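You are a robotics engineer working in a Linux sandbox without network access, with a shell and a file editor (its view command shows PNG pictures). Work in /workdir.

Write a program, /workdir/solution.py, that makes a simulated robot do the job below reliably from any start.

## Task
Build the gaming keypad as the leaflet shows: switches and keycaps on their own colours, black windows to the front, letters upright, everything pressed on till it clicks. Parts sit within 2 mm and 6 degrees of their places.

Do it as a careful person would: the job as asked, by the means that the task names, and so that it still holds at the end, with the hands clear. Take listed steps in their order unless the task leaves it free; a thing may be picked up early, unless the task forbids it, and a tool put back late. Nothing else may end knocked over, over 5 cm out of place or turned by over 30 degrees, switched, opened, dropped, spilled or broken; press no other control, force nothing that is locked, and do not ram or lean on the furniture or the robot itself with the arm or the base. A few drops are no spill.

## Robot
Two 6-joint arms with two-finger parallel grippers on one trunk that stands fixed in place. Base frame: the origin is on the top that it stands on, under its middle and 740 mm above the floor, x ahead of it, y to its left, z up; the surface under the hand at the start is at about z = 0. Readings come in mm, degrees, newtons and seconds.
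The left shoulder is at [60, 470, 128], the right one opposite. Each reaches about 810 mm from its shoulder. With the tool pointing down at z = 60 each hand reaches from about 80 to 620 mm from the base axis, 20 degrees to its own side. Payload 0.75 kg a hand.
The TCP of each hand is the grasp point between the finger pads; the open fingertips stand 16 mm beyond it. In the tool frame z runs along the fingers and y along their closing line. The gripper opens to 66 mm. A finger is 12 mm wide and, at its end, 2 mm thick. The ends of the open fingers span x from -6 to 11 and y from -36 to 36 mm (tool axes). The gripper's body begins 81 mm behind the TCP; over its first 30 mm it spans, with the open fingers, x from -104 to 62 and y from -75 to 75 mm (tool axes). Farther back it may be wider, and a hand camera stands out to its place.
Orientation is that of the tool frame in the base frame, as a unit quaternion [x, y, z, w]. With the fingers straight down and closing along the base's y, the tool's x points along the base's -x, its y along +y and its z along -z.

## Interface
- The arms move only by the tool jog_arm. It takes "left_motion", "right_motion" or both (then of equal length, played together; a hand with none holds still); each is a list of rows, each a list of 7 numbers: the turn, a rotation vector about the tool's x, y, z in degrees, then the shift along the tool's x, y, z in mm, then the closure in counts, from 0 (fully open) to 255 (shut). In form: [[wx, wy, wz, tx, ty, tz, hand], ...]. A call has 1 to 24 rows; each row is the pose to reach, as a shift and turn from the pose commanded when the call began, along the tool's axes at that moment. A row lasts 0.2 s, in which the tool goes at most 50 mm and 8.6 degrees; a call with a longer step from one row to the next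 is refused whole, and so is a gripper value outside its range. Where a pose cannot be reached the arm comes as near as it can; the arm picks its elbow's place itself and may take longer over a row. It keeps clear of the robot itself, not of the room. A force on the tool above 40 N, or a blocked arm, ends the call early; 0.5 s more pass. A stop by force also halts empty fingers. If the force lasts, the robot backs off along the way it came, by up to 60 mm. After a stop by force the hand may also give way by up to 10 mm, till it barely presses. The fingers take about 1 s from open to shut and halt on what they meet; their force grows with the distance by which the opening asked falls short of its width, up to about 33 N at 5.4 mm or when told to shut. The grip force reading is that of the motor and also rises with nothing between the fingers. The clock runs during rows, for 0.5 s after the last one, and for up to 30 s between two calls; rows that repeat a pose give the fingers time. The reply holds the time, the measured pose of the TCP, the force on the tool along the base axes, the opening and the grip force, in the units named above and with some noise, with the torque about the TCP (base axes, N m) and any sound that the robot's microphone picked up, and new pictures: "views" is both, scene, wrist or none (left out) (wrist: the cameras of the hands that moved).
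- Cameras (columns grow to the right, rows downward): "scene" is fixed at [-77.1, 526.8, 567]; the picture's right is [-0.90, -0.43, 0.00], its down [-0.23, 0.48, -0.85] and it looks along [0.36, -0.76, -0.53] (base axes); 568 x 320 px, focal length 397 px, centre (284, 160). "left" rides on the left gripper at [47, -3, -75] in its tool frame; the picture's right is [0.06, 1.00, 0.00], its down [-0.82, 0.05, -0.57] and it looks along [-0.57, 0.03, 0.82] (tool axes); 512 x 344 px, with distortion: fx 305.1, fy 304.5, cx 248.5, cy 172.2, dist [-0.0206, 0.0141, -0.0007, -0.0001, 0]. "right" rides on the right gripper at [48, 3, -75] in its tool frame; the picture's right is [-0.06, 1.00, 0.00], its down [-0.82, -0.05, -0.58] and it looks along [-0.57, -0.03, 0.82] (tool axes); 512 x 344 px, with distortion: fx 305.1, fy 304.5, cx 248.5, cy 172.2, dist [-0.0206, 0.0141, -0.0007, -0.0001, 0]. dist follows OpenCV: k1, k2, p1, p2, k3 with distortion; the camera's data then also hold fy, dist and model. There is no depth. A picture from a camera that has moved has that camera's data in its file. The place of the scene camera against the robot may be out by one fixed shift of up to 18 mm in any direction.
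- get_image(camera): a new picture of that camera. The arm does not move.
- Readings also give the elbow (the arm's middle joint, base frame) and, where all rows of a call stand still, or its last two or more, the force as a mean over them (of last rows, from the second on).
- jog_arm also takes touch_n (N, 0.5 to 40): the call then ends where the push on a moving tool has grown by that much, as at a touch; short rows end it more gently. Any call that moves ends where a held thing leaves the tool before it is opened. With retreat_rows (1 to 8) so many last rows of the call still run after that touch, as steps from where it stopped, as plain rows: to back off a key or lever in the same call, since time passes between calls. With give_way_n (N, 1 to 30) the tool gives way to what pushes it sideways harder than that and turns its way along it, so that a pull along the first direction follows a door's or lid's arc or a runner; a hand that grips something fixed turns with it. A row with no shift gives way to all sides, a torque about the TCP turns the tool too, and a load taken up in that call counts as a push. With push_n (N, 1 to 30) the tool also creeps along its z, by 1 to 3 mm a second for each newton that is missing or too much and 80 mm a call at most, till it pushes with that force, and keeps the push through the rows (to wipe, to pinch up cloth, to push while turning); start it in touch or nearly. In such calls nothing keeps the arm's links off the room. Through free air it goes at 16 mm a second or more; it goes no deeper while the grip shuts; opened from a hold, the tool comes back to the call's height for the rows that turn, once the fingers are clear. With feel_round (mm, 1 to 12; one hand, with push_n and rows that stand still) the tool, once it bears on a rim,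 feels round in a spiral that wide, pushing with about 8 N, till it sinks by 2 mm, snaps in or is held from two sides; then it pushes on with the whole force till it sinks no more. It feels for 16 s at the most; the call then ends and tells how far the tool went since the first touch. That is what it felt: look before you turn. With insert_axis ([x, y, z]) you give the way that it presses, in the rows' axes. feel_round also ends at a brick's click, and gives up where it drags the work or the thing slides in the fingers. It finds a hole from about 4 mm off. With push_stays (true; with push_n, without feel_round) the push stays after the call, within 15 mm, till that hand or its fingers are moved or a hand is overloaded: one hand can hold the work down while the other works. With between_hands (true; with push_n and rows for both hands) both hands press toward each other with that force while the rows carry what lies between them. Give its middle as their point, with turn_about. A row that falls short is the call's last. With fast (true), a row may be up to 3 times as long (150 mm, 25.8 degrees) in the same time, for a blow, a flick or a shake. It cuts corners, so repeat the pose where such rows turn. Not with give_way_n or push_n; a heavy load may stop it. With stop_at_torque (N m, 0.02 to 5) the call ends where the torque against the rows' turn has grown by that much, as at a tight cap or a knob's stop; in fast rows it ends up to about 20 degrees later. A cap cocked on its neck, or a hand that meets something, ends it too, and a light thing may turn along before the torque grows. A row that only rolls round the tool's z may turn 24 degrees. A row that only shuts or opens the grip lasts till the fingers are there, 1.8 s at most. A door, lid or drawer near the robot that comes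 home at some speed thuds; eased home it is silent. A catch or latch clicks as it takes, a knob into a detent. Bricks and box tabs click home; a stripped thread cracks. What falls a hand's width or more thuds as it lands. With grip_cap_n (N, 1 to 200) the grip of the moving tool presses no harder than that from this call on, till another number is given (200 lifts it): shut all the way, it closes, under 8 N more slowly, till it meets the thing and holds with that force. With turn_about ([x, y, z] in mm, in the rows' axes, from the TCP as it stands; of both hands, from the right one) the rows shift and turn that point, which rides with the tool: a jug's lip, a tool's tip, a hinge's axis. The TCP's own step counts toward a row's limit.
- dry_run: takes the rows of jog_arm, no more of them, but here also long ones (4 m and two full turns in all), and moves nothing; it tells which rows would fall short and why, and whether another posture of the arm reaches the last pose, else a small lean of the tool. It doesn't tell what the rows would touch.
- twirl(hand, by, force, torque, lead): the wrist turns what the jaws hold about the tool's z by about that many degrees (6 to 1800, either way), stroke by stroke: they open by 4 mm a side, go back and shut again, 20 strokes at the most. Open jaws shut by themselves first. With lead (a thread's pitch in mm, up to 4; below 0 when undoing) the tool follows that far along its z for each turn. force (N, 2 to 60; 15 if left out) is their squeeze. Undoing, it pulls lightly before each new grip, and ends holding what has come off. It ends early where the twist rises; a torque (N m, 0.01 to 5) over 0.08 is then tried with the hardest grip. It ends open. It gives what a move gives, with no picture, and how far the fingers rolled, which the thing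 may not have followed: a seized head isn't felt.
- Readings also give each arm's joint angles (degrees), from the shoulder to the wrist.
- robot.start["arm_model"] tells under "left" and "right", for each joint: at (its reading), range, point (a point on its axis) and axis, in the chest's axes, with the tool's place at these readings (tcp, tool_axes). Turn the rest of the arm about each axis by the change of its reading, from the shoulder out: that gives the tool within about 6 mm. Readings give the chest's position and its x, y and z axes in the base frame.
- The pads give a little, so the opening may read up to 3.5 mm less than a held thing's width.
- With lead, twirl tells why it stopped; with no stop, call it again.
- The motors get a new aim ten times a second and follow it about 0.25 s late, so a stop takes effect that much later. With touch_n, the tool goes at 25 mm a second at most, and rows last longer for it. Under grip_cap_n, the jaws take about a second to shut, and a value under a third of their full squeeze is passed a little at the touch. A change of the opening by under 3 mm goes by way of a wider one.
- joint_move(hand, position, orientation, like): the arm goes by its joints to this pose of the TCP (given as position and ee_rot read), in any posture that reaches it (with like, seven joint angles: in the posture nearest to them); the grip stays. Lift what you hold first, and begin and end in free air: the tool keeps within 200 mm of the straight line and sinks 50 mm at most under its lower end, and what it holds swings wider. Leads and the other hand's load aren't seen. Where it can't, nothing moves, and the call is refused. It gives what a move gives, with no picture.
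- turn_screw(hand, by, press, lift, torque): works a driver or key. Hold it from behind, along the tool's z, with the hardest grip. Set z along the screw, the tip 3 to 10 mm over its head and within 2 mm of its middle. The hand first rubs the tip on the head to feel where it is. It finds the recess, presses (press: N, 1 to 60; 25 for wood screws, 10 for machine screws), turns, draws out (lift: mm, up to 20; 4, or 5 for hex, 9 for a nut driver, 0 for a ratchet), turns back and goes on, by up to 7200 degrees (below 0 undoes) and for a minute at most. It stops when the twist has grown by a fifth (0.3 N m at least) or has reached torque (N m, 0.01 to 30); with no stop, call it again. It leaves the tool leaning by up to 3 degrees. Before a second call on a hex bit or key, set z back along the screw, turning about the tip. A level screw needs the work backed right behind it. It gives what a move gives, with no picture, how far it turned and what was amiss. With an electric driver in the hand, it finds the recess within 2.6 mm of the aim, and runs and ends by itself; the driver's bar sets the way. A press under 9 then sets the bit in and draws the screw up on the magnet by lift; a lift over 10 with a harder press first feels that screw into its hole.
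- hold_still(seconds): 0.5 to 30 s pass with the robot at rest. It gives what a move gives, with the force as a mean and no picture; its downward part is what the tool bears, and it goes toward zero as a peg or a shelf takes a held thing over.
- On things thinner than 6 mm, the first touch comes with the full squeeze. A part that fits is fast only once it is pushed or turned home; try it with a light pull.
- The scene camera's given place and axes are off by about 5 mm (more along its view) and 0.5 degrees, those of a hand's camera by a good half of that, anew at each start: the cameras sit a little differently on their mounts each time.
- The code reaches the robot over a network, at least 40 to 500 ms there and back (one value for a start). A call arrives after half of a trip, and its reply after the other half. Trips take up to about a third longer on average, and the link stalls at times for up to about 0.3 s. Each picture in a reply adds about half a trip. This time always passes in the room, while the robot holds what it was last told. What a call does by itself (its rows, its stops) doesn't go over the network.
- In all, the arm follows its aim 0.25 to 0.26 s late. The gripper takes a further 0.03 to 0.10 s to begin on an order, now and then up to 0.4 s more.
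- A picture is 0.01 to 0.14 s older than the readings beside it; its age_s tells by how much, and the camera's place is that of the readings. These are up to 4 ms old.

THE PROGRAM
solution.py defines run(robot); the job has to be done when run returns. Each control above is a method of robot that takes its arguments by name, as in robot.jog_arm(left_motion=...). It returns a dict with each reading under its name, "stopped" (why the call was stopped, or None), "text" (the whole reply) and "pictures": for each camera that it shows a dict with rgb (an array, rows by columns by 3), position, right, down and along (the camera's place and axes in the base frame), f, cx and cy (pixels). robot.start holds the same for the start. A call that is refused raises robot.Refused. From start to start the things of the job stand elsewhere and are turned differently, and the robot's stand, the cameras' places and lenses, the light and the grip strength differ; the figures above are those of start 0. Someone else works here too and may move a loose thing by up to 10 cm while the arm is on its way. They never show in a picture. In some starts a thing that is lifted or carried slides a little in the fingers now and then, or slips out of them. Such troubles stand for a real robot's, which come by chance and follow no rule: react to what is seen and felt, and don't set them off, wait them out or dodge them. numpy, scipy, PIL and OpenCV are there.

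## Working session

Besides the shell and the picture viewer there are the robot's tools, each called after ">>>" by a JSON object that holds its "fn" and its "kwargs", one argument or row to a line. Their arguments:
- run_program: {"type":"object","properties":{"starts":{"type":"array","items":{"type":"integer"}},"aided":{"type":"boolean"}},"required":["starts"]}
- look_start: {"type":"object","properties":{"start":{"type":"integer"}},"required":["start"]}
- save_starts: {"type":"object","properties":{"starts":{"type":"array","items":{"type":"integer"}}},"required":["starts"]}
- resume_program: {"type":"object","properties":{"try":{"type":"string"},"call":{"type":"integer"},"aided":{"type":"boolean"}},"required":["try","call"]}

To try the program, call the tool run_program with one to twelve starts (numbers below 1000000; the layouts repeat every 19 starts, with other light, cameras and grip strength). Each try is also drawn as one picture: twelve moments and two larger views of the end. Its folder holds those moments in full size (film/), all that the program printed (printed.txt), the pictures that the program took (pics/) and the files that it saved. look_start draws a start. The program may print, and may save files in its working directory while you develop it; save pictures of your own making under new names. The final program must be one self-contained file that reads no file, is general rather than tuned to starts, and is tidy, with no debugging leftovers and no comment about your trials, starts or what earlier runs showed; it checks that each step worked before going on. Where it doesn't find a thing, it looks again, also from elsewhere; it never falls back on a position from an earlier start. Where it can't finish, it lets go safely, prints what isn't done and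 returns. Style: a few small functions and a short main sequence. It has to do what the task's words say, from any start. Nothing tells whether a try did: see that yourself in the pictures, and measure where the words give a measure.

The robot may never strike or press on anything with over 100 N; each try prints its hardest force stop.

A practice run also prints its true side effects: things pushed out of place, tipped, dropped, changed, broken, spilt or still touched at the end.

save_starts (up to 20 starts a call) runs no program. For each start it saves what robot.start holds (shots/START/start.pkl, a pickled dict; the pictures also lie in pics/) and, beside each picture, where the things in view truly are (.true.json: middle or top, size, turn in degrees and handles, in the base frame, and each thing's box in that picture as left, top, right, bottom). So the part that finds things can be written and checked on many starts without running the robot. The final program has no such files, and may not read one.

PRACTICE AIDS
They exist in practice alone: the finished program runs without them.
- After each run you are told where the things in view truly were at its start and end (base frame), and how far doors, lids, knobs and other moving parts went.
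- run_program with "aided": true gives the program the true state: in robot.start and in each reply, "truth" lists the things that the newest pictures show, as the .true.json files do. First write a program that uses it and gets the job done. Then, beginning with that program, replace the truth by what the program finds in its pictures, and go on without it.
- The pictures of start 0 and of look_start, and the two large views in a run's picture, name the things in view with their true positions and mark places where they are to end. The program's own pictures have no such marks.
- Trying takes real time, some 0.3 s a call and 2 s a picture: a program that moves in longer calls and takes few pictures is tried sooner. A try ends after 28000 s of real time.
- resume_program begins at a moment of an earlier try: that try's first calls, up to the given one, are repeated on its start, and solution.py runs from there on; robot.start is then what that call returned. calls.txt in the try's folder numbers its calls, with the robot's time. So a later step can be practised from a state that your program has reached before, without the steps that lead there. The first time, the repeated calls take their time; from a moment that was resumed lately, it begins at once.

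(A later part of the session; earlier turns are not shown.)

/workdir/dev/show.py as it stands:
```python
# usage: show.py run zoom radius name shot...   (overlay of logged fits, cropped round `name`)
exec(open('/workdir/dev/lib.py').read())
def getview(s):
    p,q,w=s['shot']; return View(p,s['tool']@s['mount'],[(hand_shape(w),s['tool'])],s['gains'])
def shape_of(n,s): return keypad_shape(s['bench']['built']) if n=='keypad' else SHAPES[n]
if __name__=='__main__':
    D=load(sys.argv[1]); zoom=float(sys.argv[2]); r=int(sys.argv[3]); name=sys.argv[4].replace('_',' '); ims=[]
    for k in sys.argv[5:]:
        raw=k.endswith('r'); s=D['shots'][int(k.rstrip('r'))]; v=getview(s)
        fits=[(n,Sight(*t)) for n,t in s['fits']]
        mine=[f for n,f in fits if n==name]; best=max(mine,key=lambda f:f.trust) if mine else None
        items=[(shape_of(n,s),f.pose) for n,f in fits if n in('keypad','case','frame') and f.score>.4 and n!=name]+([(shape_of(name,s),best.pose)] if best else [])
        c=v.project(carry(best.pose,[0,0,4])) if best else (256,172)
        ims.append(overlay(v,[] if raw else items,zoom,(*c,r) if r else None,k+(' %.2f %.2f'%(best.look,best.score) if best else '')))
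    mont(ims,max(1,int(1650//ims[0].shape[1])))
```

>>> {"fn": "run_program", "kwargs": {
  "starts": [125,134,136,137,138,139,140,141,142,145]
}}

```text
start 125: the program ran to its end; ended at 737 s after 394 calls; force stops 0; side effects: none; picture: runs/021_start125/film.png
truly, at the start (base frame, mm): keypad case middle [65.0, 211.0, 17.0], turned 86.0 degrees; red key switch middle [154.0, 295.0, 14.0], turned -90.0 degrees; yellow key switch middle [201.0, 272.0, 14.0], turned -90.0 degrees; green key switch middle [141.0, 186.0, 14.0], turned -48.0 degrees; blue key switch middle [201.0, 227.0, 14.0], turned -90.0 degrees; white key switch middle [154.0, 250.0, 14.0], turned -90.0 degrees; red keycap middle [200.0, -37.0, 11.0], turned -90.0 degrees; yellow keycap middle [153.0, -15.0, 11.0], turned -90.0 degrees; green keycap middle [200.0, -82.0, 11.0], turned -90.0 degrees; white keycap middle [153.0, -60.0, 11.0], turned -90.0 degrees; keypad top frame middle [253.0, 94.0, 17.0], turned -90.0 degrees; volume knob middle [51.0, -138.0, 8.0], turned 141.0 degrees; keypad leaflet middle [446.0, 77.0, 133.0], turned -78.0 degrees; small beige work board middle [209.0, 95.0, 7.0], turned -90.0 degrees; red t-shirt middle [413.0, 463.0, 44.0]
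truly, at the end (base frame, mm): keypad case middle [148.0, 85.0, 23.0], turned -90.0 degrees; red keycap middle [148.0, 135.0, 34.0], turned -90.0 degrees; yellow keycap middle [148.0, 116.0, 34.0], turned -90.0 degrees; green keycap middle [148.0, 96.0, 34.0], turned -89.0 degrees; blue keycap middle [148.0, 77.0, 34.0], turned -92.0 degrees; white keycap middle [148.0, 58.0, 34.0], turned -90.0 degrees; keypad top frame middle [148.0, 85.0, 26.0], turned -90.0 degrees; volume knob middle [148.0, 35.0, 38.0], turned 9.0 degrees; blue plug middle [179.0, -406.0, 6.0], turned 90.0 degrees; blue plug middle [179.0, -446.0, 6.0], turned 90.0 degrees; blue power lead middle [321.0, -426.0, 3.0]; yellow plug middle [179.0, -482.0, 6.0], turned 90.0 degrees; red t-shirt middle [413.0, 463.0, 44.0]; yellow power lead middle [359.0, -502.0, 3.0]; modular power supply middle [260.0, -605.0, 76.0], turned -90.0 degrees; small beige work board middle [209.0, 95.0, 7.0], turned -90.0 degrees
737 the keypad is built
t 737 cpu 121 shots 92 calls 304

start 134: the program ran to its end; ended at 919 s after 399 calls; force stops 0; side effects: none; picture: runs/021_start134/film.png
truly, at the start (base frame, mm): keypad case middle [107.0, 77.0, 17.0], turned -104.0 degrees; red key switch middle [225.0, 300.0, 14.0], turned -90.0 degrees; yellow key switch middle [286.0, 282.0, 14.0], turned -78.0 degrees; green key switch middle [225.0, 210.0, 14.0], turned -90.0 degrees; blue key switch middle [272.0, 232.0, 14.0], turned -90.0 degrees; white key switch middle [225.0, 255.0, 14.0], turned -90.0 degrees; red keycap middle [272.0, -32.0, 11.0], turned -90.0 degrees; yellow keycap middle [225.0, -10.0, 11.0], turned -90.0 degrees; green keycap middle [272.0, -77.0, 11.0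], turned -90.0 degrees; blue keycap middle [225.0, -100.0, 11.0], turned -90.0 degrees; white keycap middle [225.0, -55.0, 11.0], turned -90.0 degrees; keypad top frame middle [324.0, 100.0, 17.0], turned -90.0 degrees; volume knob middle [270.0, -178.0, 8.0], turned 50.0 degrees; small beige work board middle [280.0, 100.0, 7.0], turned -90.0 degrees; keypad leaflet middle [517.0, 79.0, 133.0], turned -90.0 degrees; blue plug middle [229.0, -406.0, 6.0], turned 90.0 degrees
truly, at the end (base frame, mm): keypad case middle [130.0, -12.0, 17.0], turned -90.0 degrees; red keycap middle [130.0, 38.0, 28.0], turned -90.0 degrees; yellow keycap middle [130.0, 18.0, 28.0], turned -91.0 degrees; green keycap middle [130.0, -1.0, 28.0], turned -89.0 degrees; blue keycap middle [130.0, -20.0, 28.0], turned -90.0 degrees; white keycap middle [130.0, -39.0, 28.0], turned -91.0 degrees; keypad top frame middle [130.0, -12.0, 20.0], turned -90.0 degrees; volume knob middle [130.0, -62.0, 32.0], turned 47.0 degrees; blue plug middle [229.0, -406.0, 6.0], turned 90.0 degrees; blue plug middle [229.0, -446.0, 6.0], turned 90.0 degrees; yellow plug middle [229.0, -482.0, 6.0], turned 90.0 degrees; blue power lead middle [371.0, -426.0, 3.0]; yellow plug middle [229.0, -522.0, 6.0], turned 90.0 degrees; red t-shirt middle [463.0, 463.0, 44.0]; small beige work board middle [280.0, 100.0, 7.0], turned -90.0 degrees; yellow power lead middle [409.0, -502.0, 3.0]
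919 the keypad is built
t 919 cpu 107 shots 91 calls 310

start 136: the program ran to its end; ended at 871 s after 404 calls; force stops 0; side effects: none; picture: runs/021_start136/film.png
truly, at the start (base frame, mm): keypad case middle [243.0, 56.0, 23.0], turned -89.0 degrees; red key switch middle [222.0, 255.0, 14.0], turned -89.0 degrees; yellow key switch middle [269.0, 233.0, 14.0], turned -89.0 degrees; green key switch middle [224.0, 165.0, 14.0], turned -89.0 degrees; blue key switch middle [270.0, 188.0, 14.0], turned -89.0 degrees; white key switch middle [208.0, 214.0, 14.0], turned -9.0 degrees; red keycap middle [277.0, -76.0, 11.0], turned -89.0 degrees; yellow keycap middle [228.0, -42.0, 11.0], turned 96.0 degrees; green keycap middle [278.0, -121.0, 11.0], turned -89.0 degrees; blue keycap middle [231.0, -145.0, 11.0], turned -89.0 degrees; white keycap middle [213.0, -105.0, 11.0], turned -148.0 degrees; keypad top frame middle [325.0, 57.0, 17.0], turned -89.0 degrees; volume knob middle [280.0, 150.0, 14.0], turned 176.0 degrees; keypad leaflet middle [528.0, 74.0, 133.0], turned -96.0 degrees; small beige work board middle [281.0, 56.0, 7.0], turned -89.0 degrees; red t-shirt middle [463.0, 413.0, 44.0]
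truly, at the end (base frame, mm): keypad case middle [117.0, 4.0, 17.0], turned -88.0 degrees; red keycap middle [116.0, 54.0, 28.0], turned -89.0 degrees; yellow keycap middle [116.0, 35.0, 28.0], turned -88.0 degrees; green keycap middle [117.0, 16.0, 28.0], turned -88.0 degrees; blue keycap middle [118.0, -3.0, 28.0], turned -89.0 degrees; white keycap middle [118.0, -22.0, 28.0], turned -89.0 degrees; keypad top frame middle [117.0, 4.0, 20.0], turned -88.0 degrees; volume knob middle [119.0, -46.0, 32.0], turned 158.0 degrees; blue plug middle [229.0, -456.0, 6.0], turned 90.0 degrees; blue plug middle [229.0, -496.0, 6.0], turned 90.0 degrees; yellow plug middle [229.0, -532.0, 6.0], turned 90.0 degrees; blue power lead middle [371.0, -476.0, 3.0]; red t-shirt middle [463.0, 413.0, 44.0]; yellow plug middle [229.0, -572.0, 6.0], turned 90.0 degrees; small beige work board middle [282.0, 56.0, 7.0], turned -89.0 degrees; yellow power lead middle [409.0, -552.0, 3.0]
871 the keypad is built
t 871 cpu 115 shots 92 calls 314

start 137: the program ran to its end; ended at 866 s after 434 calls; force stops 0; side effects: none; picture: runs/021_start137/film.png
truly, at the start (base frame, mm): keypad case middle [101.0, 108.0, 17.0], turned 26.0 degrees; red key switch middle [227.0, 197.0, 14.0], turned -92.0 degrees; yellow key switch middle [273.0, 173.0, 14.0], turned -92.0 degrees; green key switch middle [235.0, 121.0, 14.0], turned 18.0 degrees; blue key switch middle [272.0, 128.0, 14.0], turned -92.0 degrees; white key switch middle [226.0, 152.0, 14.0], turned -92.0 degrees; red keycap middle [264.0, -136.0, 11.0], turned -92.0 degrees; yellow keycap middle [218.0, -113.0, 11.0], turned -92.0 degrees; green keycap middle [263.0, -181.0, 11.0], turned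 -92.0 degrees; blue keycap middle [215.0, -203.0, 11.0], turned -92.0 degrees; white keycap middle [216.0, -158.0, 11.0], turned -92.0 degrees; keypad top frame middle [320.0, -6.0, 17.0], turned -92.0 degrees; volume knob middle [238.0, -4.0, 14.0], turned 170.0 degrees; keypad leaflet middle [488.0, 40.0, 133.0], turned -93.0 degrees; small beige work board middle [276.0, -4.0, 7.0], turned -92.0 degrees; red t-shirt middle [463.0, 363.0, 44.0]
truly, at the end (base frame, mm): keypad case middle [119.0, -4.0, 17.0], turned -93.0 degrees; green key switch middle [120.0, 8.0, 19.0], turned -93.0 degrees; blue key switch middle [119.0, -11.0, 19.0], turned -95.0 degrees; white key switch middle [118.0, -30.0, 19.0], turned -92.0 degrees; red keycap middle [121.0, 46.0, 28.0], turned -91.0 degrees; yellow keycap middle [120.0, 27.0, 28.0], turned -93.0 degrees; green keycap middle [120.0, 8.0, 28.0], turned -92.0 degrees; blue keycap middle [119.0, -11.0, 28.0], turned -91.0 degrees; white keycap middle [118.0, -30.0, 28.0], turned -93.0 degrees; keypad top frame middle [119.0, -4.0, 20.0], turned -93.0 degrees; volume knob middle [117.0, -54.0, 32.0], turned 180.0 degrees; blue plug middle [229.0, -506.0, 6.0], turned 90.0 degrees; red t-shirt middle [463.0, 363.0, 44.0]; blue power lead middle [371.0, -526.0, 3.0]; small beige work board middle [276.0, -4.0, 7.0], turned -92.0 degrees; yellow power lead middle [409.0, -602.0, 3.0]
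139 red switch: stopped in row 6 (left hand): the held thing left the tool; the commanded pose is now the measured one
866 the keypad is built
t 866 cpu 140 shots 102 calls 334

start 138: the program ran to its end; ended at 4713 s after 1745 calls; force stops 0; side effects: none; picture: runs/021_start138/film.png
truly, at the start (base frame, mm): keypad case middle [98.0, 152.0, 17.0], turned 110.0 degrees; red key switch middle [225.0, 300.0, 14.0], turned -90.0 degrees; yellow key switch middle [272.0, 277.0, 14.0], turned -90.0 degrees; green key switch middle [220.0, 192.0, 14.0], turned 96.0 degrees; blue key switch middle [272.0, 232.0, 14.0], turned -90.0 degrees; white key switch middle [225.0, 255.0, 14.0], turned -90.0 degrees; red keycap middle [272.0, -32.0, 11.0], turned -90.0 degrees; yellow keycap middle [231.0, -1.0, 11.0], turned -139.0 degrees; green keycap middle [272.0, -77.0, 11.0], turned -90.0 degrees; blue keycap middle [225.0, -100.0, 11.0], turned -90.0 degrees; white keycap middle [225.0, -55.0, 11.0], turned -90.0 degrees; keypad top frame middle [324.0, 100.0, 17.0], turned -90.0 degrees; volume knob middle [335.0, -45.0, 14.0], turned -33.0 degrees; red t-shirt middle [463.0, 463.0, 44.0]; keypad leaflet middle [492.0, 99.0, 133.0], turned -88.0 degrees; small beige work board middle [280.0, 100.0, 7.0], turned -90.0 degrees
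truly, at the end (base frame, mm): keypad case middle [118.0, 13.0, 17.0], turned -89.0 degrees; red keycap middle [117.0, 63.0, 28.0], turned -90.0 degrees; yellow keycap middle [117.0, 43.0, 28.0], turned -90.0 degrees; green keycap middle [118.0, 24.0, 28.0], turned -90.0 degrees; blue keycap middle [118.0, 5.0, 29.0], turned -91.0 degrees; white keycap middle [118.0, -14.0, 28.0], turned -89.0 degrees; keypad top frame middle [118.0, 13.0, 20.0], turned -90.0 degrees; volume knob middle [335.0, -45.0, 14.0], turned -33.0 degrees; blue power lead middle [371.0, -426.0, 3.0]; blue plug middle [229.0, -406.0, 6.0], turned 90.0 degrees; blue plug middle [229.0, -446.0, 6.0], turned 90.0 degrees; yellow plug middle [229.0, -482.0, 6.0], turned 90.0 degrees; yellow power lead middle [409.0, -502.0, 3.0]; yellow plug middle [229.0, -522.0, 6.0], turned 90.0 degrees; modular power supply middle [310.0, -605.0, 76.0], turned -90.0 degrees; small beige work board middle [280.0, 100.0, 7.0], turned -90.0 degrees
835 frame: the case is not where it was
1140 frame: the case is not to be seen
1443 frame: the case is not to be seen
1734 frame: the case is not to be seen
2024 frame: the case is not to be seen
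2315 frame: the case is not to be seen
2609 frame: the case is not to be seen
2918 frame: the case is not to be seen
3218 frame: the case is not to be seen
3512 frame: the case is not to be seen
3820 frame: the case is not where it was
4123 frame: the case is not to be seen
4418 frame: the case is not to be seen
4712 frame: the case is not to be seen
STATE['prints'] == MAX_SETBACKS: raise KeyboardInterrupt('too many setbacks')
                                        ^^^^^^^^^^^^^^^^^^^^^^^^^^^^^^^^^^^^^^^^^^^^
KeyboardInterrupt: too many setbacks

t 4712 cpu 425 shots 557 calls 1190

start 139: the program ran to its end; ended at 835 s after 430 calls; force stops 0; side effects: none; picture: runs/021_start139/film.png
truly, at the start (base frame, mm): keypad case middle [142.0, -139.0, 17.0], turned -83.0 degrees; red key switch middle [225.0, 309.0, 14.0], turned -89.0 degrees; yellow key switch middle [272.0, 287.0, 14.0], turned -89.0 degrees; green key switch middle [226.0, 219.0, 14.0], turned -89.0 degrees; blue key switch middle [273.0, 242.0, 14.0], turned -89.0 degrees; white key switch middle [226.0, 264.0, 14.0], turned -89.0 degrees; red keycap middle [295.0, -5.0, 11.0], turned 94.0 degrees; yellow keycap middle [231.0, -1.0, 11.0], turned -89.0 degrees; green keycap middle [279.0, -67.0, 11.0], turned -89.0 degrees; blue keycap middle [245.0, -98.0, 11.0], turned 15.0 degrees; white keycap middle [232.0, -46.0, 11.0], turned -89.0 degrees; keypad top frame middle [328.0, 111.0, 17.0], turned -89.0 degrees; volume knob middle [126.0, 146.0, 8.0], turned 140.0 degrees; keypad leaflet middle [532.0, 127.0, 133.0], turned -81.0 degrees; small beige work board middle [284.0, 110.0, 7.0], turned -89.0 degrees; blue power lead middle [371.0, -426.0, 3.0]
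truly, at the end (base frame, mm): keypad case middle [115.0, 15.0, 17.0], turned -89.0 degrees; red keycap middle [114.0, 65.0, 28.0], turned -88.0 degrees; yellow keycap middle [115.0, 46.0, 28.0], turned -89.0 degrees; green keycap middle [115.0, 27.0, 28.0], turned -89.0 degrees; blue keycap middle [115.0, 8.0, 28.0], turned -88.0 degrees; white keycap middle [116.0, -11.0, 28.0], turned -89.0 degrees; keypad top frame middle [115.0, 15.0, 20.0], turned -89.0 degrees; volume knob middle [116.0, -35.0, 32.0], turned 123.0 degrees; blue plug middle [229.0, -406.0, 6.0], turned 90.0 degrees; blue plug middle [229.0, -446.0, 6.0], turned 90.0 degrees; yellow plug middle [229.0, -482.0, 6.0], turned 90.0 degrees; blue power lead middle [371.0, -426.0, 3.0]; yellow plug middle [229.0, -522.0, 6.0], turned 90.0 degrees; small beige work board middle [284.0, 110.0, 7.0], turned -89.0 degrees; modular power supply middle [310.0, -605.0, 76.0], turned -90.0 degrees; red t-shirt middle [463.0, 463.0, 44.0]
835 the keypad is built
t 835 cpu 107 shots 96 calls 336

start 140: the program ran to its end; ended at 993 s after 482 calls; force stops 0; side effects: none; picture: runs/021_start140/film.png
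truly, at the start (base frame, mm): keypad case middle [93.0, 180.0, 17.0], turned 103.0 degrees; yellow key switch middle [262.0, 283.0, 14.0], turned -89.0 degrees; green key switch middle [216.0, 216.0, 14.0], turned -89.0 degrees; blue key switch middle [263.0, 238.0, 14.0], turned -89.0 degrees; white key switch middle [228.0, 253.0, 14.0], turned -145.0 degrees; red keycap middle [274.0, -34.0, 11.0], turned -117.0 degrees; yellow keycap middle [218.0, -4.0, 11.0], turned -89.0 degrees; green keycap middle [266.0, -71.0, 11.0], turned -89.0 degrees; blue keycap middle [220.0, -94.0, 11.0], turned -89.0 degrees; white keycap middle [219.0, -49.0, 11.0], turned -89.0 degrees; keypad top frame middle [316.0, 107.0, 17.0], turned -89.0 degrees; volume knob middle [316.0, 233.0, 14.0], turned 168.0 degrees; yellow power lead middle [408.0, -502.0, 3.0]; modular power supply middle [310.0, -605.0, 76.0], turned -90.0 degrees; blue power lead middle [371.0, -426.0, 3.0]; yellow plug middle [229.0, -482.0, 6.0], turned 90.0 degrees
truly, at the end (base frame, mm): keypad case middle [112.0, 9.0, 17.0], turned -90.0 degrees; red keycap middle [111.0, 59.0, 28.0], turned -90.0 degrees; yellow keycap middle [112.0, 40.0, 28.0], turned -90.0 degrees; green keycap middle [112.0, 21.0, 28.0], turned -90.0 degrees; blue keycap middle [112.0, 2.0, 28.0], turned -90.0 degrees; white keycap middle [112.0, -17.0, 28.0], turned -89.0 degrees; keypad top frame middle [112.0, 9.0, 20.0], turned -90.0 degrees; volume knob middle [112.0, -41.0, 32.0], turned 157.0 degrees; blue plug middle [229.0, -406.0, 6.0], turned 90.0 degrees; yellow plug middle [229.0, -482.0, 6.0], turned 90.0 degrees; blue power lead middle [371.0, -426.0, 3.0]; yellow plug middle [229.0, -522.0, 6.0], turned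 90.0 degrees; small beige work board middle [272.0, 106.0, 7.0], turned -89.0 degrees; red t-shirt middle [463.0, 462.0, 44.0]; modular power supply middle [310.0, -605.0, 76.0], turned -90.0 degrees; yellow power lead middle [408.0, -502.0, 3.0]
truly, parts that move: small brown carton front bottom flap turns from 90 (shut) to 0 (open) degrees: 0 at the start, 0 to 0 on the way, 0 at the end; small brown carton left bottom flap turns from 90 (shut) to 0 (open) degrees: 0 at the start, 0 to 0 on the way, 0 at the end
372 green switch: the green switch does not click
432 blue switch: the blue switch is not where it was seen
993 the keypad is built
t 993 cpu 138 shots 109 calls 375

start 141: the program ran to its end; ended at 811 s after 415 calls; force stops 0; side effects: none; picture: runs/021_start141/film.png
truly, at the start (base frame, mm): keypad case middle [89.0, 116.0, 17.0], turned 63.0 degrees; red key switch middle [239.0, 317.0, 14.0], turned -120.0 degrees; yellow key switch middle [272.0, 277.0, 14.0], turned -90.0 degrees; green key switch middle [225.0, 210.0, 14.0], turned -90.0 degrees; blue key switch middle [272.0, 232.0, 14.0], turned -90.0 degrees; white key switch middle [225.0, 255.0, 14.0], turned -90.0 degrees; red keycap middle [272.0, -32.0, 11.0], turned -90.0 degrees; yellow keycap middle [225.0, -10.0, 11.0], turned -90.0 degrees; green keycap middle [272.0, -77.0, 11.0], turned -90.0 degrees; blue keycap middle [222.0, -118.0, 11.0], turned 35.0 degrees; white keycap middle [225.0, -55.0, 11.0], turned -90.0 degrees; keypad top frame middle [324.0, 100.0, 17.0], turned -90.0 degrees; volume knob middle [191.0, 104.0, 11.0], turned -100.0 degrees; keypad leaflet middle [475.0, 22.0, 133.0], turned -89.0 degrees; small beige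 work board middle [280.0, 100.0, 7.0], turned -90.0 degrees; red t-shirt middle [463.0, 463.0, 44.0]
truly, at the end (base frame, mm): keypad case middle [116.0, 3.0, 17.0], turned -90.0 degrees; red keycap middle [116.0, 53.0, 28.0], turned -90.0 degrees; yellow keycap middle [116.0, 34.0, 28.0], turned -89.0 degrees; green keycap middle [116.0, 15.0, 28.0], turned -90.0 degrees; blue keycap middle [116.0, -4.0, 28.0], turned -91.0 degrees; white keycap middle [116.0, -23.0, 28.0], turned -90.0 degrees; keypad top frame middle [116.0, 3.0, 20.0], turned -90.0 degrees; volume knob middle [115.0, -47.0, 32.0], turned 169.0 degrees; blue plug middle [229.0, -406.0, 6.0], turned 90.0 degrees; blue plug middle [229.0, -446.0, 6.0], turned 90.0 degrees; yellow plug middle [229.0, -482.0, 6.0], turned 90.0 degrees; blue power lead middle [371.0, -426.0, 3.0]; yellow plug middle [229.0, -522.0, 6.0], turned 90.0 degrees; small beige work board middle [280.0, 100.0, 7.0], turned -90.0 degrees; modular power supply middle [310.0, -605.0, 76.0], turned -90.0 degrees; red t-shirt middle [463.0, 463.0, 44.0]
811 the keypad is built
t 811 cpu 122 shots 94 calls 323

start 142: the program ran to its end; ended at 722 s after 386 calls; force stops 0; side effects: none; picture: runs/021_start142/film.png
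truly, at the start (base frame, mm): keypad case middle [88.0, 208.0, 17.0], turned -59.0 degrees; red key switch middle [223.0, 304.0, 14.0], turned -94.0 degrees; yellow key switch middle [268.0, 292.0, 14.0], turned 75.0 degrees; green key switch middle [217.0, 214.0, 14.0], turned -94.0 degrees; blue key switch middle [273.0, 214.0, 14.0], turned -130.0 degrees; white key switch middle [220.0, 259.0, 14.0], turned -94.0 degrees; red keycap middle [248.0, -31.0, 11.0], turned -94.0 degrees; yellow keycap middle [203.0, -6.0, 11.0], turned -94.0 degrees; green keycap middle [245.0, -76.0, 11.0], turned -94.0 degrees; blue keycap middle [197.0, -95.0, 11.0], turned -94.0 degrees; white keycap middle [200.0, -50.0, 11.0], turned -94.0 degrees; keypad top frame middle [309.0, 98.0, 17.0], turned -94.0 degrees; volume knob middle [191.0, -181.0, 8.0], turned -80.0 degrees; red t-shirt middle [463.0, 462.0, 44.0]; keypad leaflet middle [502.0, 23.0, 133.0], turned -84.0 degrees; small beige work board middle [265.0, 101.0, 7.0], turned -94.0 degrees
truly, at the end (base frame, mm): keypad case middle [117.0, 2.0, 17.0], turned -95.0 degrees; red keycap middle [121.0, 52.0, 28.0], turned -94.0 degrees; yellow keycap middle [120.0, 33.0, 28.0], turned -95.0 degrees; green keycap middle [118.0, 14.0, 28.0], turned -95.0 degrees; blue keycap middle [117.0, -5.0, 28.0], turned -96.0 degrees; white keycap middle [115.0, -24.0, 28.0], turned -95.0 degrees; keypad top frame middle [117.0, 2.0, 20.0], turned -95.0 degrees; volume knob middle [113.0, -48.0, 32.0], turned -56.0 degrees; blue plug middle [229.0, -406.0, 6.0], turned 90.0 degrees; blue plug middle [229.0, -446.0, 6.0], turned 90.0 degrees; yellow plug middle [229.0, -482.0, 6.0], turned 90.0 degrees; blue power lead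 middle [371.0, -426.0, 3.0]; yellow plug middle [229.0, -522.0, 6.0], turned 90.0 degrees; small beige work board middle [265.0, 101.0, 7.0], turned -94.0 degrees; red t-shirt middle [463.0, 462.0, 44.0]; modular power supply middle [310.0, -605.0, 76.0], turned -90.0 degrees
333 white switch: the white switch sits badly in the fingers
722 the keypad is built
t 722 cpu 120 shots 91 calls 297

start 145: the program ran to its end; ended at 1068 s after 480 calls; force stops 0; side effects: none; picture: runs/021_start145/film.png
truly, at the start (base frame, mm): keypad case middle [125.0, 224.0, 17.0], turned -110.0 degrees; red key switch middle [214.0, 204.0, 14.0], turned -89.0 degrees; yellow key switch middle [277.0, 173.0, 14.0], turned 28.0 degrees; green key switch middle [215.0, 114.0, 14.0], turned -89.0 degrees; blue key switch middle [262.0, 137.0, 14.0], turned -89.0 degrees; white key switch middle [215.0, 159.0, 14.0], turned -89.0 degrees; red keycap middle [265.0, -127.0, 11.0], turned -89.0 degrees; yellow keycap middle [218.0, -106.0, 11.0], turned -89.0 degrees; green keycap middle [285.0, -191.0, 11.0], turned -140.0 degrees; blue keycap middle [219.0, -196.0, 11.0], turned -89.0 degrees; white keycap middle [219.0, -151.0, 11.0], turned -89.0 degrees; keypad top frame middle [316.0, 5.0, 17.0], turned -89.0 degrees; volume knob middle [118.0, -46.0, 8.0], turned -128.0 degrees; keypad leaflet middle [494.0, -46.0, 133.0], turned -88.0 degrees; red t-shirt middle [463.0, 363.0, 44.0]; small beige work board middle [272.0, 5.0, 7.0], turned -89.0 degrees
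truly, at the end (base frame, mm): keypad case middle [212.0, 13.0, 23.0], turned -89.0 degrees; green key switch middle [211.0, 25.0, 25.0], turned -91.0 degrees; red keycap middle [211.0, 63.0, 34.0], turned -88.0 degrees; yellow keycap middle [211.0, 44.0, 34.0], turned -88.0 degrees; green keycap middle [211.0, 25.0, 34.0], turned -90.0 degrees; blue keycap middle [212.0, 6.0, 34.0], turned -89.0 degrees; white keycap middle [212.0, -13.0, 34.0], turned -89.0 degrees; keypad top frame middle [212.0, 13.0, 26.0], turned -89.0 degrees; volume knob middle [213.0, -37.0, 38.0], turned 98.0 degrees; blue plug middle [229.0, -506.0, 6.0], turned 90.0 degrees; red t-shirt middle [463.0, 363.0, 44.0]; blue plug middle [229.0, -546.0, 6.0], turned 90.0 degrees; blue power lead middle [371.0, -526.0, 3.0]; small beige work board middle [272.0, 5.0, 7.0], turned -89.0 degrees; yellow power lead middle [409.0, -602.0, 3.0]; keypad leaflet middle [494.0, -46.0, 133.0], turned -88.0 degrees
916 frame: the frame does not click
1068 the keypad is built
t 1068 cpu 128 shots 105 calls 377
```

```bash
cd /workdir; n=$(grep -n "===== frame" runs/021_start138/events.txt | cut -d: -f1); grep "fit keypad" runs/021_start138/events.txt | head -48 | awk '{printf "%s ", $9}'; echo; sed -n "$((n-3)),$((n+50))p" runs/021_start138/events.txt | cut -c1-150; grep -h confirm runs/021_*/events.txt | awk '{k=$3; if ($4!~/\//) k=$3" "$4; for(i=3;i<=NF;i++) if($i~/\//){a[++c]=$i}; s[k]=s[k]" "a[1]; t[k]=t[k]" "a[2]; c=0; delete a} END{for(k in s){print k,":",s[k]; print "      next absent:",t[k]}}' | sed 's/\/[0-9]*//g'
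```

```text
0.62/862 0.84/83 0.66/517 0.64/510 0.65/512 0.62/799 0.65/418 0.63/427 0.63/431 0.56/694 0.81/47 0.60/372 0.58/365 0.58/552 0.69/240 0.60/339 0.54/324 0.53/324 0.57/466 0.54/770 0.52/776 0.52/834 0.54/1120 0.57/531 0.61/625 0.55/644 0.58/938 0.62/454 0.64/503 0.64/498 0.70/668 0.60/388 0.66/598 0.67/590 0.65/593 0.66/593 0.62/811 0.82/148 0.66/588 0.56/584 0.62/583 0.58/592 0.63/841 0.45/423 0.38/345 0.18/1282 0.18/1282 0.18/1016 
 800.4 #79 call 356 right [119.9 -19.9 69.0 y91.5 t0.5] w 28.3
 800.4     fit keypad [119.4 5.8 17.9 y-89.1 t0.4] 0.63/841 [ 0.5 -0.7  1.4  0.4  0.1 -0.1]
 800.4   confirm white cap 0.89/171 frame 0.00/274
 800.4 ===== frame
 800.4 grasp frame left [329.9 98.3 29.1 y-90.2 t1.0] cost -8 open 66
 808.6 #80 call 359 left [329.4 98.1 87.5 y-89.9 t1.5] w 65.9
 808.6     fit frame [326.2 100.4 14.0 y-90.1 t0.4] 0.72/224 
 808.6 grasp frame left [326.2 97.3 31.8 y-90.1 t0.4] cost -16 open 66
 810.9   grip 65.8 65.9
 818.6   creep [0.8 1.6 0. ] calls 2
 818.6 #81 call 363 left [327.7 98.1 31.8 y-90.4 t0.4] w 65.9
 818.6     fit frame [326.2 99.6 14.0 y-90.1 t0.3] 0.61/284 [-0.  -0.8  0.  -0.1 -0.1  0. ]
 821.2   grip 0.0 47.0
 821.2 #82 call 365 left [327.3 98.7 31.0 y-90.4 t0.4] w 47.0
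 821.2     fit frame [327.4 99.7 14.1 y-90.3 t0.4] 0.58/270 [ 0.  -0.6  0.9 -0.1 -0.  -0.3]
 823.8     took [-2.1 -0.1 -0.9  0.1 -0.  -0. ]
 827.9 #83 call 368 left [118.9 5.7 71.7 y-88.7 t0.9] w 47.0
 827.9     fit frame [118.8 6.8 54.7 y-88.6 t0.9] 0.58/261 [ 0.  -0.1 -0.1 -0.1  0.   0. ]
 827.9     held [-2.2 -0.1 -0.8  0.1  0.1 -0.1]
 827.9     fit keypad [119.4 4.3 19.5 y-89.4 t0.7] 0.45/423 [ 0.5 -2.2  3.   0.7  0.1 -0.3]
 827.9     rel [-3.  -0.6 35.2 -0.3  0.1  0.7]
 835.2   creep [-0.1 -0.3  1.3] calls 2
 835.2 #84 call 371 left [119.1 2.9 55.2 y-89.5 t1.0] w 47.0
 835.2     fit frame [119.2 4.1 38.2 y-89.4 t0.8] 0.60/267 [-0.   0.1 -0.  -0.1  0.1  0. ]
 835.2     held [-2.1 -0.1 -0.7  0.2  0.2 -0.1]
 835.2     fit keypad [119.0 4.5 19.5 y-89.3 t0.8] 0.38/345 [-0.3  0.2  3.   0.7  0.3  0. ]
 835.2 PRINT frame: the case is not where it was
 837.5 shelf frame [120.0 10.0 0.0 y-89.9 t0.0]
 842.6 ! left None snap
 844.3   bear 0 [-0.2, -2.1, 0.5] [ 1.  -0.6 -1.9]
 845.6   grip 58.0 58.2
 853.8 #85 call 380 left [176.9 5.6 150.2 y179.9 t0.2] w 65.8
 853.8     fit keypad [121.3 3.9 20.3 y-89.1 t0.9] 0.18/1282 [ 1.9 -0.4  0.8 -1.6  0.2  0.2]
 853.8     fit frame [120.3 4.1 18.1 y-90.0 t0.8] 0.56/415 
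 856.4 #86 call 382 left [178.3 4.1 150.3 y179.9 t0.2] w 65.8
 856.4     fit keypad [121.3 3.8 20.1 y-89.3 t0.6] 0.18/1282 [ 1.9 -0.5  0.6 -1.3 -0.1  0.1]
 856.4     fit frame [120.3 4.0 18.1 y-89.8 t0.5] 0.56/411 
 866.4 #87 call 385 right [118.9 -57.3 149.0 y90.0 t0.3] w 66.0
 866.4     fit keypad [120.5 5.5 19.1 y-89.3 t0.1] 0.18/1016 [ 1.1  1.2 -0.4 -0.6 -0.2  0.1]
 866.4     fit frame [120.6 6.7 16.9 y-89.9 t1.3] 0.64/347 
 876.4 #88 call 388 left [129.6 66.1 150.4 y179.7 t0.1] w 65.8
 876.4     fit keypad [120.8 4.5 20.4 y-89.5 t0.7] 0.20/1252 [ 1.4  0.2  0.9 -0.3 -0.7 -0.1]
 876.4     fit frame [120.9 4.4 20.6 y-90.1 t1.1] 0.49/409 
 888.0 #89 call 391 right [132.2 -63.7 148.6 y179.8 t0.2] w 66.0
 888.0     fit keypad [120.5 6.1 18.9 y-89.3 t1.0] 0.27/1211 [ 1.1  1.8 -0.6 -0.5 -1.1  0.1]
 888.0     fit frame [121.1 6.1 21.3 y-88.8 t1.9] 0.51/391 
 897.0 #90 call 394 left [199.7 124.3 147.9 y-90.0 t0.2] w 65.8
 897.0     fit keypad [120.1 4.1 17.5 y-89.1 t1.4] 0.24/944 [ 0.7 -0.2 -2.  -1.9 -1.   0.2]
 897.0     fit frame [115.0 -7.5 6.4 y-89.9 t3.6] 0.45/314 
 904.4 #91 call 397 right [139.2 -66.8 149.0 y-0.8 t0.1] w 66.0
 904.4     fit keypad [120.5 5.2 18.1 y-89.2 t2.6] 0.26/439 [ 1.2  0.9 -1.3 -0.7 -2.7  0.2]
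 904.4     fit frame [123.1 5.3 5.3 y-91.3 t7.0] 0.66/208 
 904.4     find_knob knob [336.3 -43.6 9.9 y4.2 t1.6] trust 1.20 score 0.79
 914.0 #92 call 400 left [131.2 195.5 149.8 y180.0 t0.1] w 65.8
red cap :  0.84 0.81 0.88 0.88 0.84 0.84 0.85 0.86 0.82 0.81
      next absent:  0.14 0.16 0.16 0.15 0.02 0.15 0.06 0.03 0.10 0.08
yellow cap :  0.60 0.56 0.57 0.56 0.58 0.68 0.66 0.59 0.48 0.57
      next absent:  0.04 0.04 0.14 0.14 0.04 0.04 0.04 0.04 0.09 0.12
frame :  0.59 0.64 0.63 0.47 0.64 0.60 0.60 0.62 0.63
      next absent:  0.09 0.07 0.06 0.00 0.05 0.06 0.06 0.08 0.07
red switch :  0.71 0.83 0.73 0.81 0.69 0.83 0.84 0.79 0.76 0.79
      next absent:  0.11 0.15 0.15 0.13 0.08 0.14 0.14 0.15 0.13 0.15
knob :  0.81 0.58 0.68 0.62 0.76 0.66 0.67 0.56 0.82
      next absent:          
white cap :  0.83 0.89 0.90 0.92 0.89 0.91 0.89 0.92 0.86 0.93
      next absent:  0.00 0.00 0.00 0.00 0.00 0.00 0.00 0.00 0.00 0.00
yellow switch :  0.53 0.61 0.48 0.58 0.34 0.63 0.61 0.49 0.47 0.64
      next absent:  0.15 0.07 0.08 0.09 0.00 0.09 0.09 0.08 0.11 0.14
green cap :  0.65 0.71 0.82 0.77 0.79 0.83 0.77 0.85 0.74 0.79
      next absent:  0.04 0.09 0.15 0.12 0.09 0.10 0.12 0.10 0.21 0.07
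white switch :  0.72 0.79 0.71 0.76 0.63 0.75 0.82 0.71 0.74 0.85
      next absent:  0.00 0.00 0.00 0.00 0.00 0.00 0.00 0.00 0.09 0.03
blue switch :  0.70 0.67 0.64 0.74 0.49 0.75 0.74 0.63 0.80 0.76
      next absent:  0.24 0.32 0.27 0.30 0.22 0.30 0.33 0.27 0.31 0.36
blue cap :  0.87 0.84 0.87 0.86 0.79 0.84 0.85 0.89 0.84 0.86
      next absent:  0.25 0.23 0.21 0.19 0.15 0.23 0.24 0.25 0.24 0.22
green switch :  0.59 0.61 0.46 0.63 0.44 0.62 0.66 0.62 0.66 0.75
      next absent:  0.10 0.07 0.11 0.11 0.06 0.07 0.06 0.09 0.17 0.18
```

```bash
cd /workdir; export OMP_NUM_THREADS=1; python3 dev/show.py 21:138 1.6 0 frame 83 84 84r 79; for s in 125 134 136 137 139 140 141 142 145; do awk '/=====/{n=$3} n=="frame" && /fit keypad/{printf "%s ", $9}' runs/021_start$s/events.txt; echo; done; grep -h "fit keypad" runs/02[01]_*/events.txt | awk '{split($9,a,"/"); printf "%.2f\n", int(a[1]*20)/20}' | sort | uniq -c | tr '\n' ' '
```

```text
0.52/317 0.57/472 0.48/376 0.62/645 
0.66/497 0.58/392 0.70/714 
0.53/403 0.50/381 0.62/631 
0.69/436 0.65/405 0.50/778 
0.59/418 0.55/373 0.63/626 
0.74/477 0.76/332 0.65/402 0.66/400 0.63/388 0.66/680 
0.54/458 0.56/370 0.61/688 
0.60/388 0.54/364 0.60/680 
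0.60/398 0.75/513 0.67/397 0.75/424 0.64/400 0.67/385 0.64/406 0.64/417 0.71/816 0.64/491 0.58/365 0.57/389 0.67/672 
     15 0.00      24 0.05      25 0.10     105 0.15      64 0.20      44 0.25      10 0.30       8 0.35       6 0.40      21 0.45      36 0.50      67 0.55     121 0.60     174 0.65     182 0.70      65 0.75      15 0.80       9 0.85       2 0.90      13 0.95       2 1.00 
```

View /workdir/my/m.png

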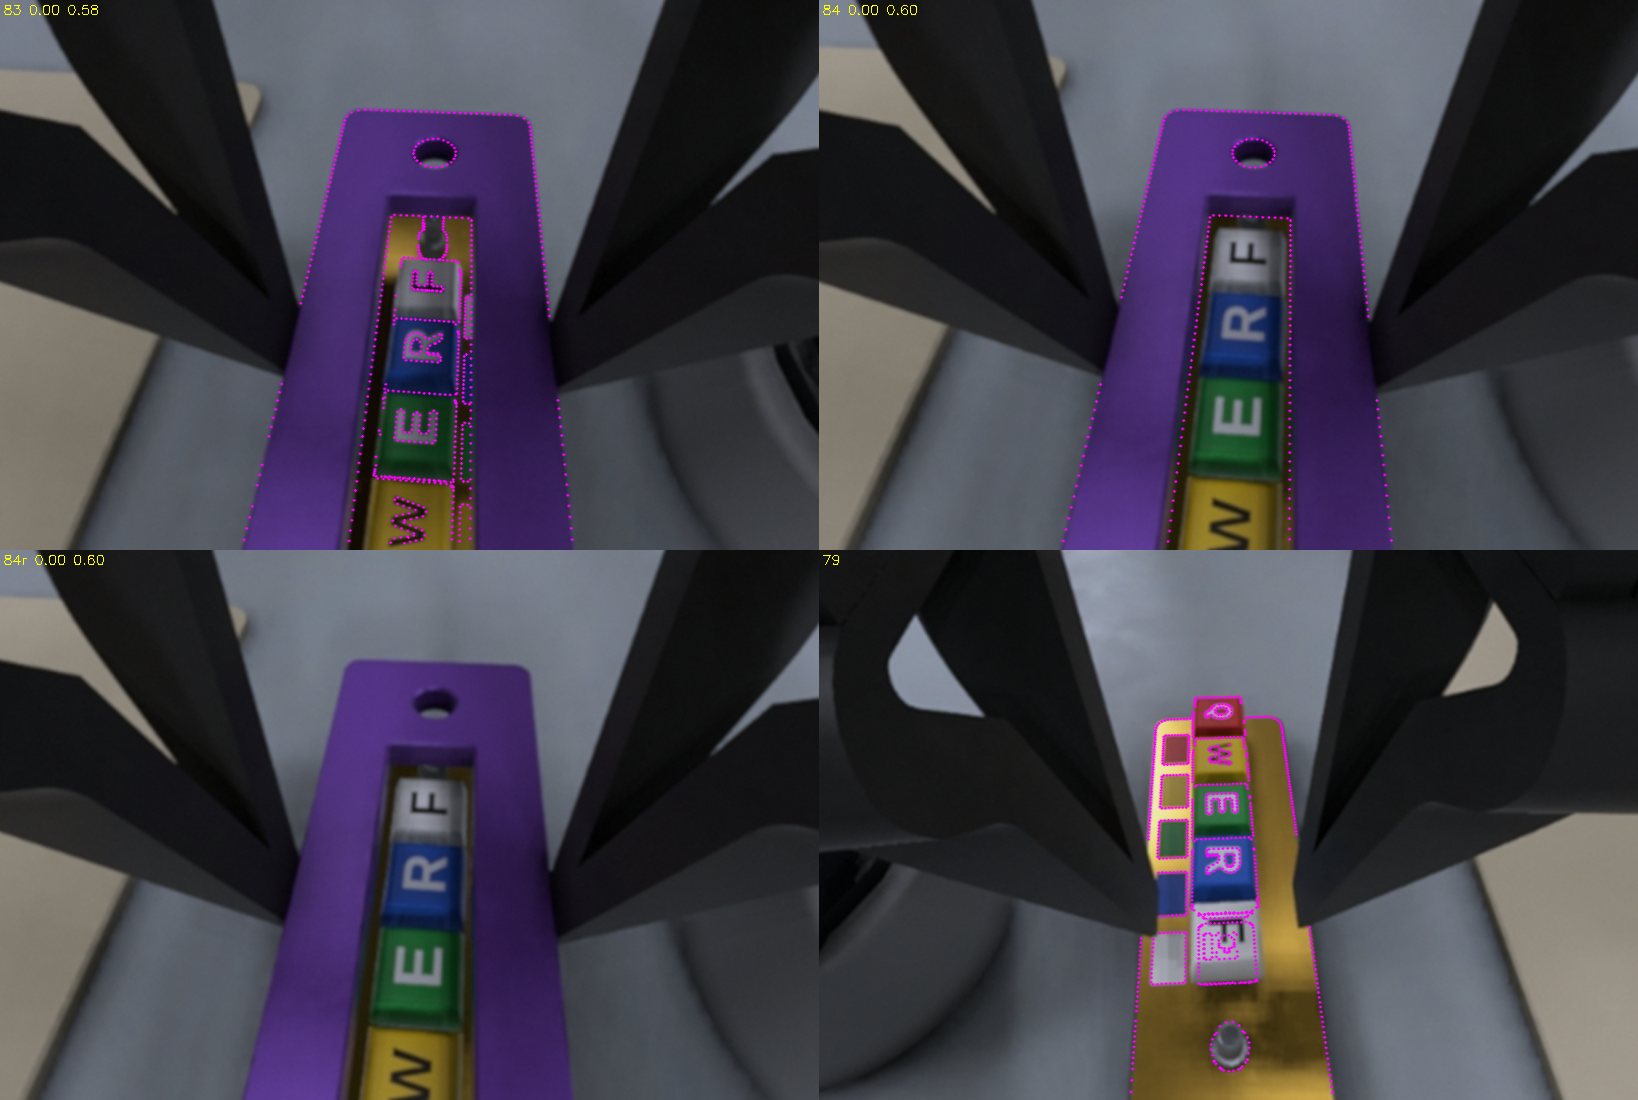

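```bash
cd /workdir; python3 dev/presses.py 21:140 21:142 21:145 21:137 | cut -c1-260; n=$(grep -n "blue switch is not where" runs/021_start140/events.txt | cut -d: -f1); grep -E "blue switch" runs/021_start140/events.txt | head -12 | cut -c1-130;  n=$(grep -n "sits badly" runs/021_start142/events.txt | cut -d: -f1); sed -n "$((n-14)),$((n+3))p" runs/021_start142/events.txt | cut -c1-130
```

```text
021_start140
res  h4.2,-2.5 shelf l+0.3 h-1.0,-0.1 [3x 0.1,-0.3 1.9 -0.1 SNAP -0.9] 137s
yes  l+0.1 h0.7,-0.2 [3x 0.3,0.3 SNAP 1.3] 58s
grs  l+0.2 h-1.9,-0.9 [4x -0.1,0.2 2.3 SNAP -0.5 POP] [2x -0.3,-0.3 1.6 -0.7 -0.8] [1x 0.9,-0.1 -0.8 -0.8 -0.8] [2x -0.6,-0.2 -0.7 -0.8 -0.8] < the green switch does> shelf l+1.0 h0.0,0.6 [3x 0.5,-0.1 1.4 SNAP -0.3] 192s
bls  < the blue switch is no> l+0.1 h-0.0,-0.4 [3x -0.4,-0.0 SNAP 0.9] 104s
whs  l+0.7 h-1.2,0.5 [2x 0.1,0.4 2.2 SNAP -0.0] 54s
rec  l+0.7 h-2.0,0.5 [2x 0.3,0.2 0.7 -1.3 SNAP -2.4] 42s
yec  l+1.0 h-0.9,-0.3 [2x -0.1,0.2 1.9 1.0 SNAP -0.2] 42s
grc  r+2.3 h0.6,0.6 [3x -0.4,-0.0 1.0 SNAP -0.1] 67s
blc  r+2.3 h0.9,0.1 [2x -0.0,-0.3 0.5 0.2 SNAP -0.5] 55s
whc  r+2.6 h2.5,0.6 [3x -0.2,-0.1 0.7 0.2 SNAP -0.6] 58s
frf  h1.5,0.0 [3x 0.1,-0.6 3.7 3.6 3.3] [2x 0.0,-0.3 SNAP -0.1] 76s
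knk  l-0.1 h0.5,0.5 [3x -0.4,0.3 2.1 SNAP -0.6] <PRINT the keypad is bu>
021_start142
res  h1.3,-1.2 shelf l-0.2 h-0.7,0.0 [2x 0.3,0.2 SNAP -0.0] 117s
yes  l-0.2 h-0.8,0.1 [2x 0.4,0.1 1.6 SNAP 0.5] 48s
grs  l+0.3 h1.1,-0.0 [3x 0.3,-0.1 1.3 SNAP 0.1] 54s
bls  l+0.0 h0.2,0.6 [2x -0.4,0.2 SNAP 1.0] 48s
whs  l+0.3 h1.1,0.2 < the white switch sits> shelf r+1.8 h-0.3,0.1 [4x 0.3,-0.3 SNAP 1.6] 100s
rec  r+2.7 h2.5,-0.2 [2x -0.5,-0.2 2.0 -0.1 SNAP -1.4] 43s
yec  r+2.2 h1.3,-0.7 [2x -0.3,0.3 1.9 1.0 SNAP -0.1] 36s
grc  r+2.1 h1.1,-0.5 [2x 0.2,-0.1 1.9 1.7 SNAP 0.7] 48s
blc  r+2.1 h0.3,0.8 [3x -0.4,0.0 0.9 0.8 SNAP -0.1] 45s
whc  r+2.1 h-0.6,-0.0 [2x 0.1,-0.4 1.6 1.5 SNAP 0.5] 43s
frf  h0.7,0.5 [2x 0.0,0.2 1.1 SNAP 0.1] 35s
knk  r+1.7 h-1.0,-0.8 [3x -0.4,0.1 SNAP] <PRINT the keypad is bu>
021_start145
res  h-1.9,0.1 shelf l+1.3 h0.1,-0.0 [2x 0.3,0.1 1.5 SNAP 0.6] 119s
yes  l+1.7 h0.4,-0.2 [2x -0.2,-0.4 1.2 SNAP 0.0] 61s
grs  l+1.8 h-1.4,0.2 [3x 0.1,0.1 SNAP 1.5] 59s
bls  l+2.1 h0.9,-0.4 [3x 0.3,0.3 0.7 SNAP -0.6] 62s
whs  l+1.7 h-1.0,-0.2 [3x -0.0,0.5 1.9 SNAP 0.7] 69s
rec  r+0.8 h0.7,0.3 [3x -0.6,0.2 0.6 0.2 SNAP -0.9] 81s
yec  r+0.9 h1.7,0.2 [5x -0.7,0.5 1.2 0.7 SNAP 0.1] 103s
grc  r+0.9 h0.1,0.4 [3x -0.1,0.3 1.3 0.5 SNAP -0.2] 57s
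blc  r+0.9 h0.1,-0.4 [4x -0.4,-0.2 1.4 1.3 SNAP 0.1] 86s
whc  r+1.2 h0.3,0.2 [2x 0.3,0.5 1.0 0.8 SNAP -0.2] 52s
frf  h1.2,-3.2 [2x -0.5,0.3 2.8 1.8 1.7] [2x 0.3,-0.2 1.8 1.8 1.5] [1x 1.0,0.6 4.2 3.2 3.2] [2x -1.5,0.4 2.3 2.2 1.6] < the frame does not cl> shelf h-0.1,-1.4 [3x 0.1,-0.7 1.3 SNAP 0.4] 197s
knk  r+1.0 h-1.7,0.9 [3x 0.1,0.4 1.3 SNAP -0.5] <PRINT the keypad is bu>
021_start137
res  h0.7,-2.1 shelf l+0.5 h-0.7,0.4 < the held thing left t> h-3.0,-6.9 shelf l+0.8 h-0.2,0.2 [4x -0.5,0.3 1.3 SNAP 0.3] 238s
yes  l+0.2 h0.7,-0.1 [3x -0.2,-0.4 2.1 SNAP 0.1] 64s
grs  l+0.4 h-1.1,-0.6 [3x -0.0,-0.2 0.6 SNAP -0.3] 53s
bls  l+0.3 h0.2,0.5 [4x 0.3,0.3 1.1 SNAP -0.1] 80s
whs  l+0.2 h-1.7,0.3 [2x 0.2,0.3 1.3 SNAP -0.7] 36s
rec  r+0.5 h0.5,0.8 [2x 0.3,-0.2 -0.6 SNAP -1.8] 53s
yec  r+0.3 h0.5,0.2 [2x 0.0,0.1 -0.1 SNAP -1.6] 41s
grc  r+0.5 h1.0,-0.0 [4x -0.7,-0.1 0.8 0.7 SNAP -0.5] 78s
blc  r+0.9 h-0.3,0.6 [2x -0.3,-0.4 0.3 SNAP -1.1] 46s
whc  r+0.3 h0.6,0.7 [2x 0.5,0.3 1.3 1.0 SNAP 0.1] 48s
frf  h0.6,-0.4 [2x 0.2,-0.0 SNAP 0.2] 30s
knk  r+0.0 h1.0,-0.7 [3x -0.1,0.3 1.7 SNAP 0.3] <PRINT the keypad is bu>
  40.1     blue switch [260.9 245.0 8.6 y-88.1 t3.8] 1.09
 183.0     find_key blue switch [260.9 240.0 7.8 y-89.0 t1.6] trust 1.06 score 0.73
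 426.6   confirm green switch 0.66/202 blue switch 0.06/245
 426.6 ===== blue switch
 426.6 grasp blue switch left [261.0 237.0 25.5 y-89.0 t0.0] cost -12 open 33
 432.4 PRINT blue switch: the blue switch is not where it was seen
 468.5     find_key blue switch [260.6 311.7 9.9 y-89.5 t4.0] trust 1.03 score 0.72
 468.5 grasp blue switch left [260.6 308.7 27.6 y-89.5 t0.0] cost -3 open 33
 478.5     find_key blue switch [259.2 310.1 10.6 y-88.5 t1.3] trust 1.09 score 0.76
 478.5     find_key blue switch [259.2 310.1 10.6 y-88.7 t1.3] trust 1.09 score 0.76
 478.5 grasp blue switch left [259.2 307.1 28.3 y-88.7 t0.0] cost -17 open 33
 489.1     fit blue switch [258.7 310.0 11.5 y-89.1 t0.0] 0.65/240 [-0.4 -0.1 -0.   0.   0.  -0.4]
 321.6   felt True floor 6.0 calls 5 tips 6.3 [0.2, 0.4, 6.2]
 321.6 #37 call 163 left [217.7 265.0 22.4 y87.9 t0.5] w 32.9
 321.6     fit white switch [214.8 261.2 11.7 y-93.5 t0.0] 0.62/210 [-0.1 -1.2 -0.   0.   0.  -0.5]
 325.1   creep [ 1.  -1.  -0.2] calls 1
 325.1     best_spin white switch [214.7 262.0 10.6 y-93.2 t2.1] trust 1.09 score 0.72
 326.4   grip 0.0 14.3
 326.4 #38 call 166 left [215.9 263.4 29.1 y86.6 t0.7] w 14.3
 326.4     fit white switch [215.9 261.5 11.2 y-93.3 t0.1] 0.56/171 [ 0.1  0.1 -0.   0.  -0.   0.1]
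 328.2     took [ 1.1 -0.1  0.2  0.1 -0.6 -0.1]
 332.9 #39 call 169 left [115.8 -18.8 62.7 y85.9 t0.5] w 14.3
 332.9     fit white switch [115.9 -20.6 44.7 y-94.0 t1.0] 0.66/170 [ 0.  -0.2 -0.  -0.  -0.   0. ]
 332.9     held [ 0.9 -0.2  0.2  0.1 -0.6 -0.1]
 332.9     fit keypad [115.8 3.7 17.3 y-94.1 t0.2] 0.57/598 [ 0.3 -0.1  1.3  0.1 -0.1  0.1]
 332.9     rel [-1.9  1.9 27.4  0.1  0.8  0.1]
 332.9 PRINT white switch: the white switch sits badly in the fingers
 334.6 shelf white switch [140.0 -110.0 4.0 y-93.1 t0.0]
 342.4   bear 0 [1.1, -4.4, 2.6] [ 87.5  33.2 -10.1]
 343.4   grip 25.3 25.2
```

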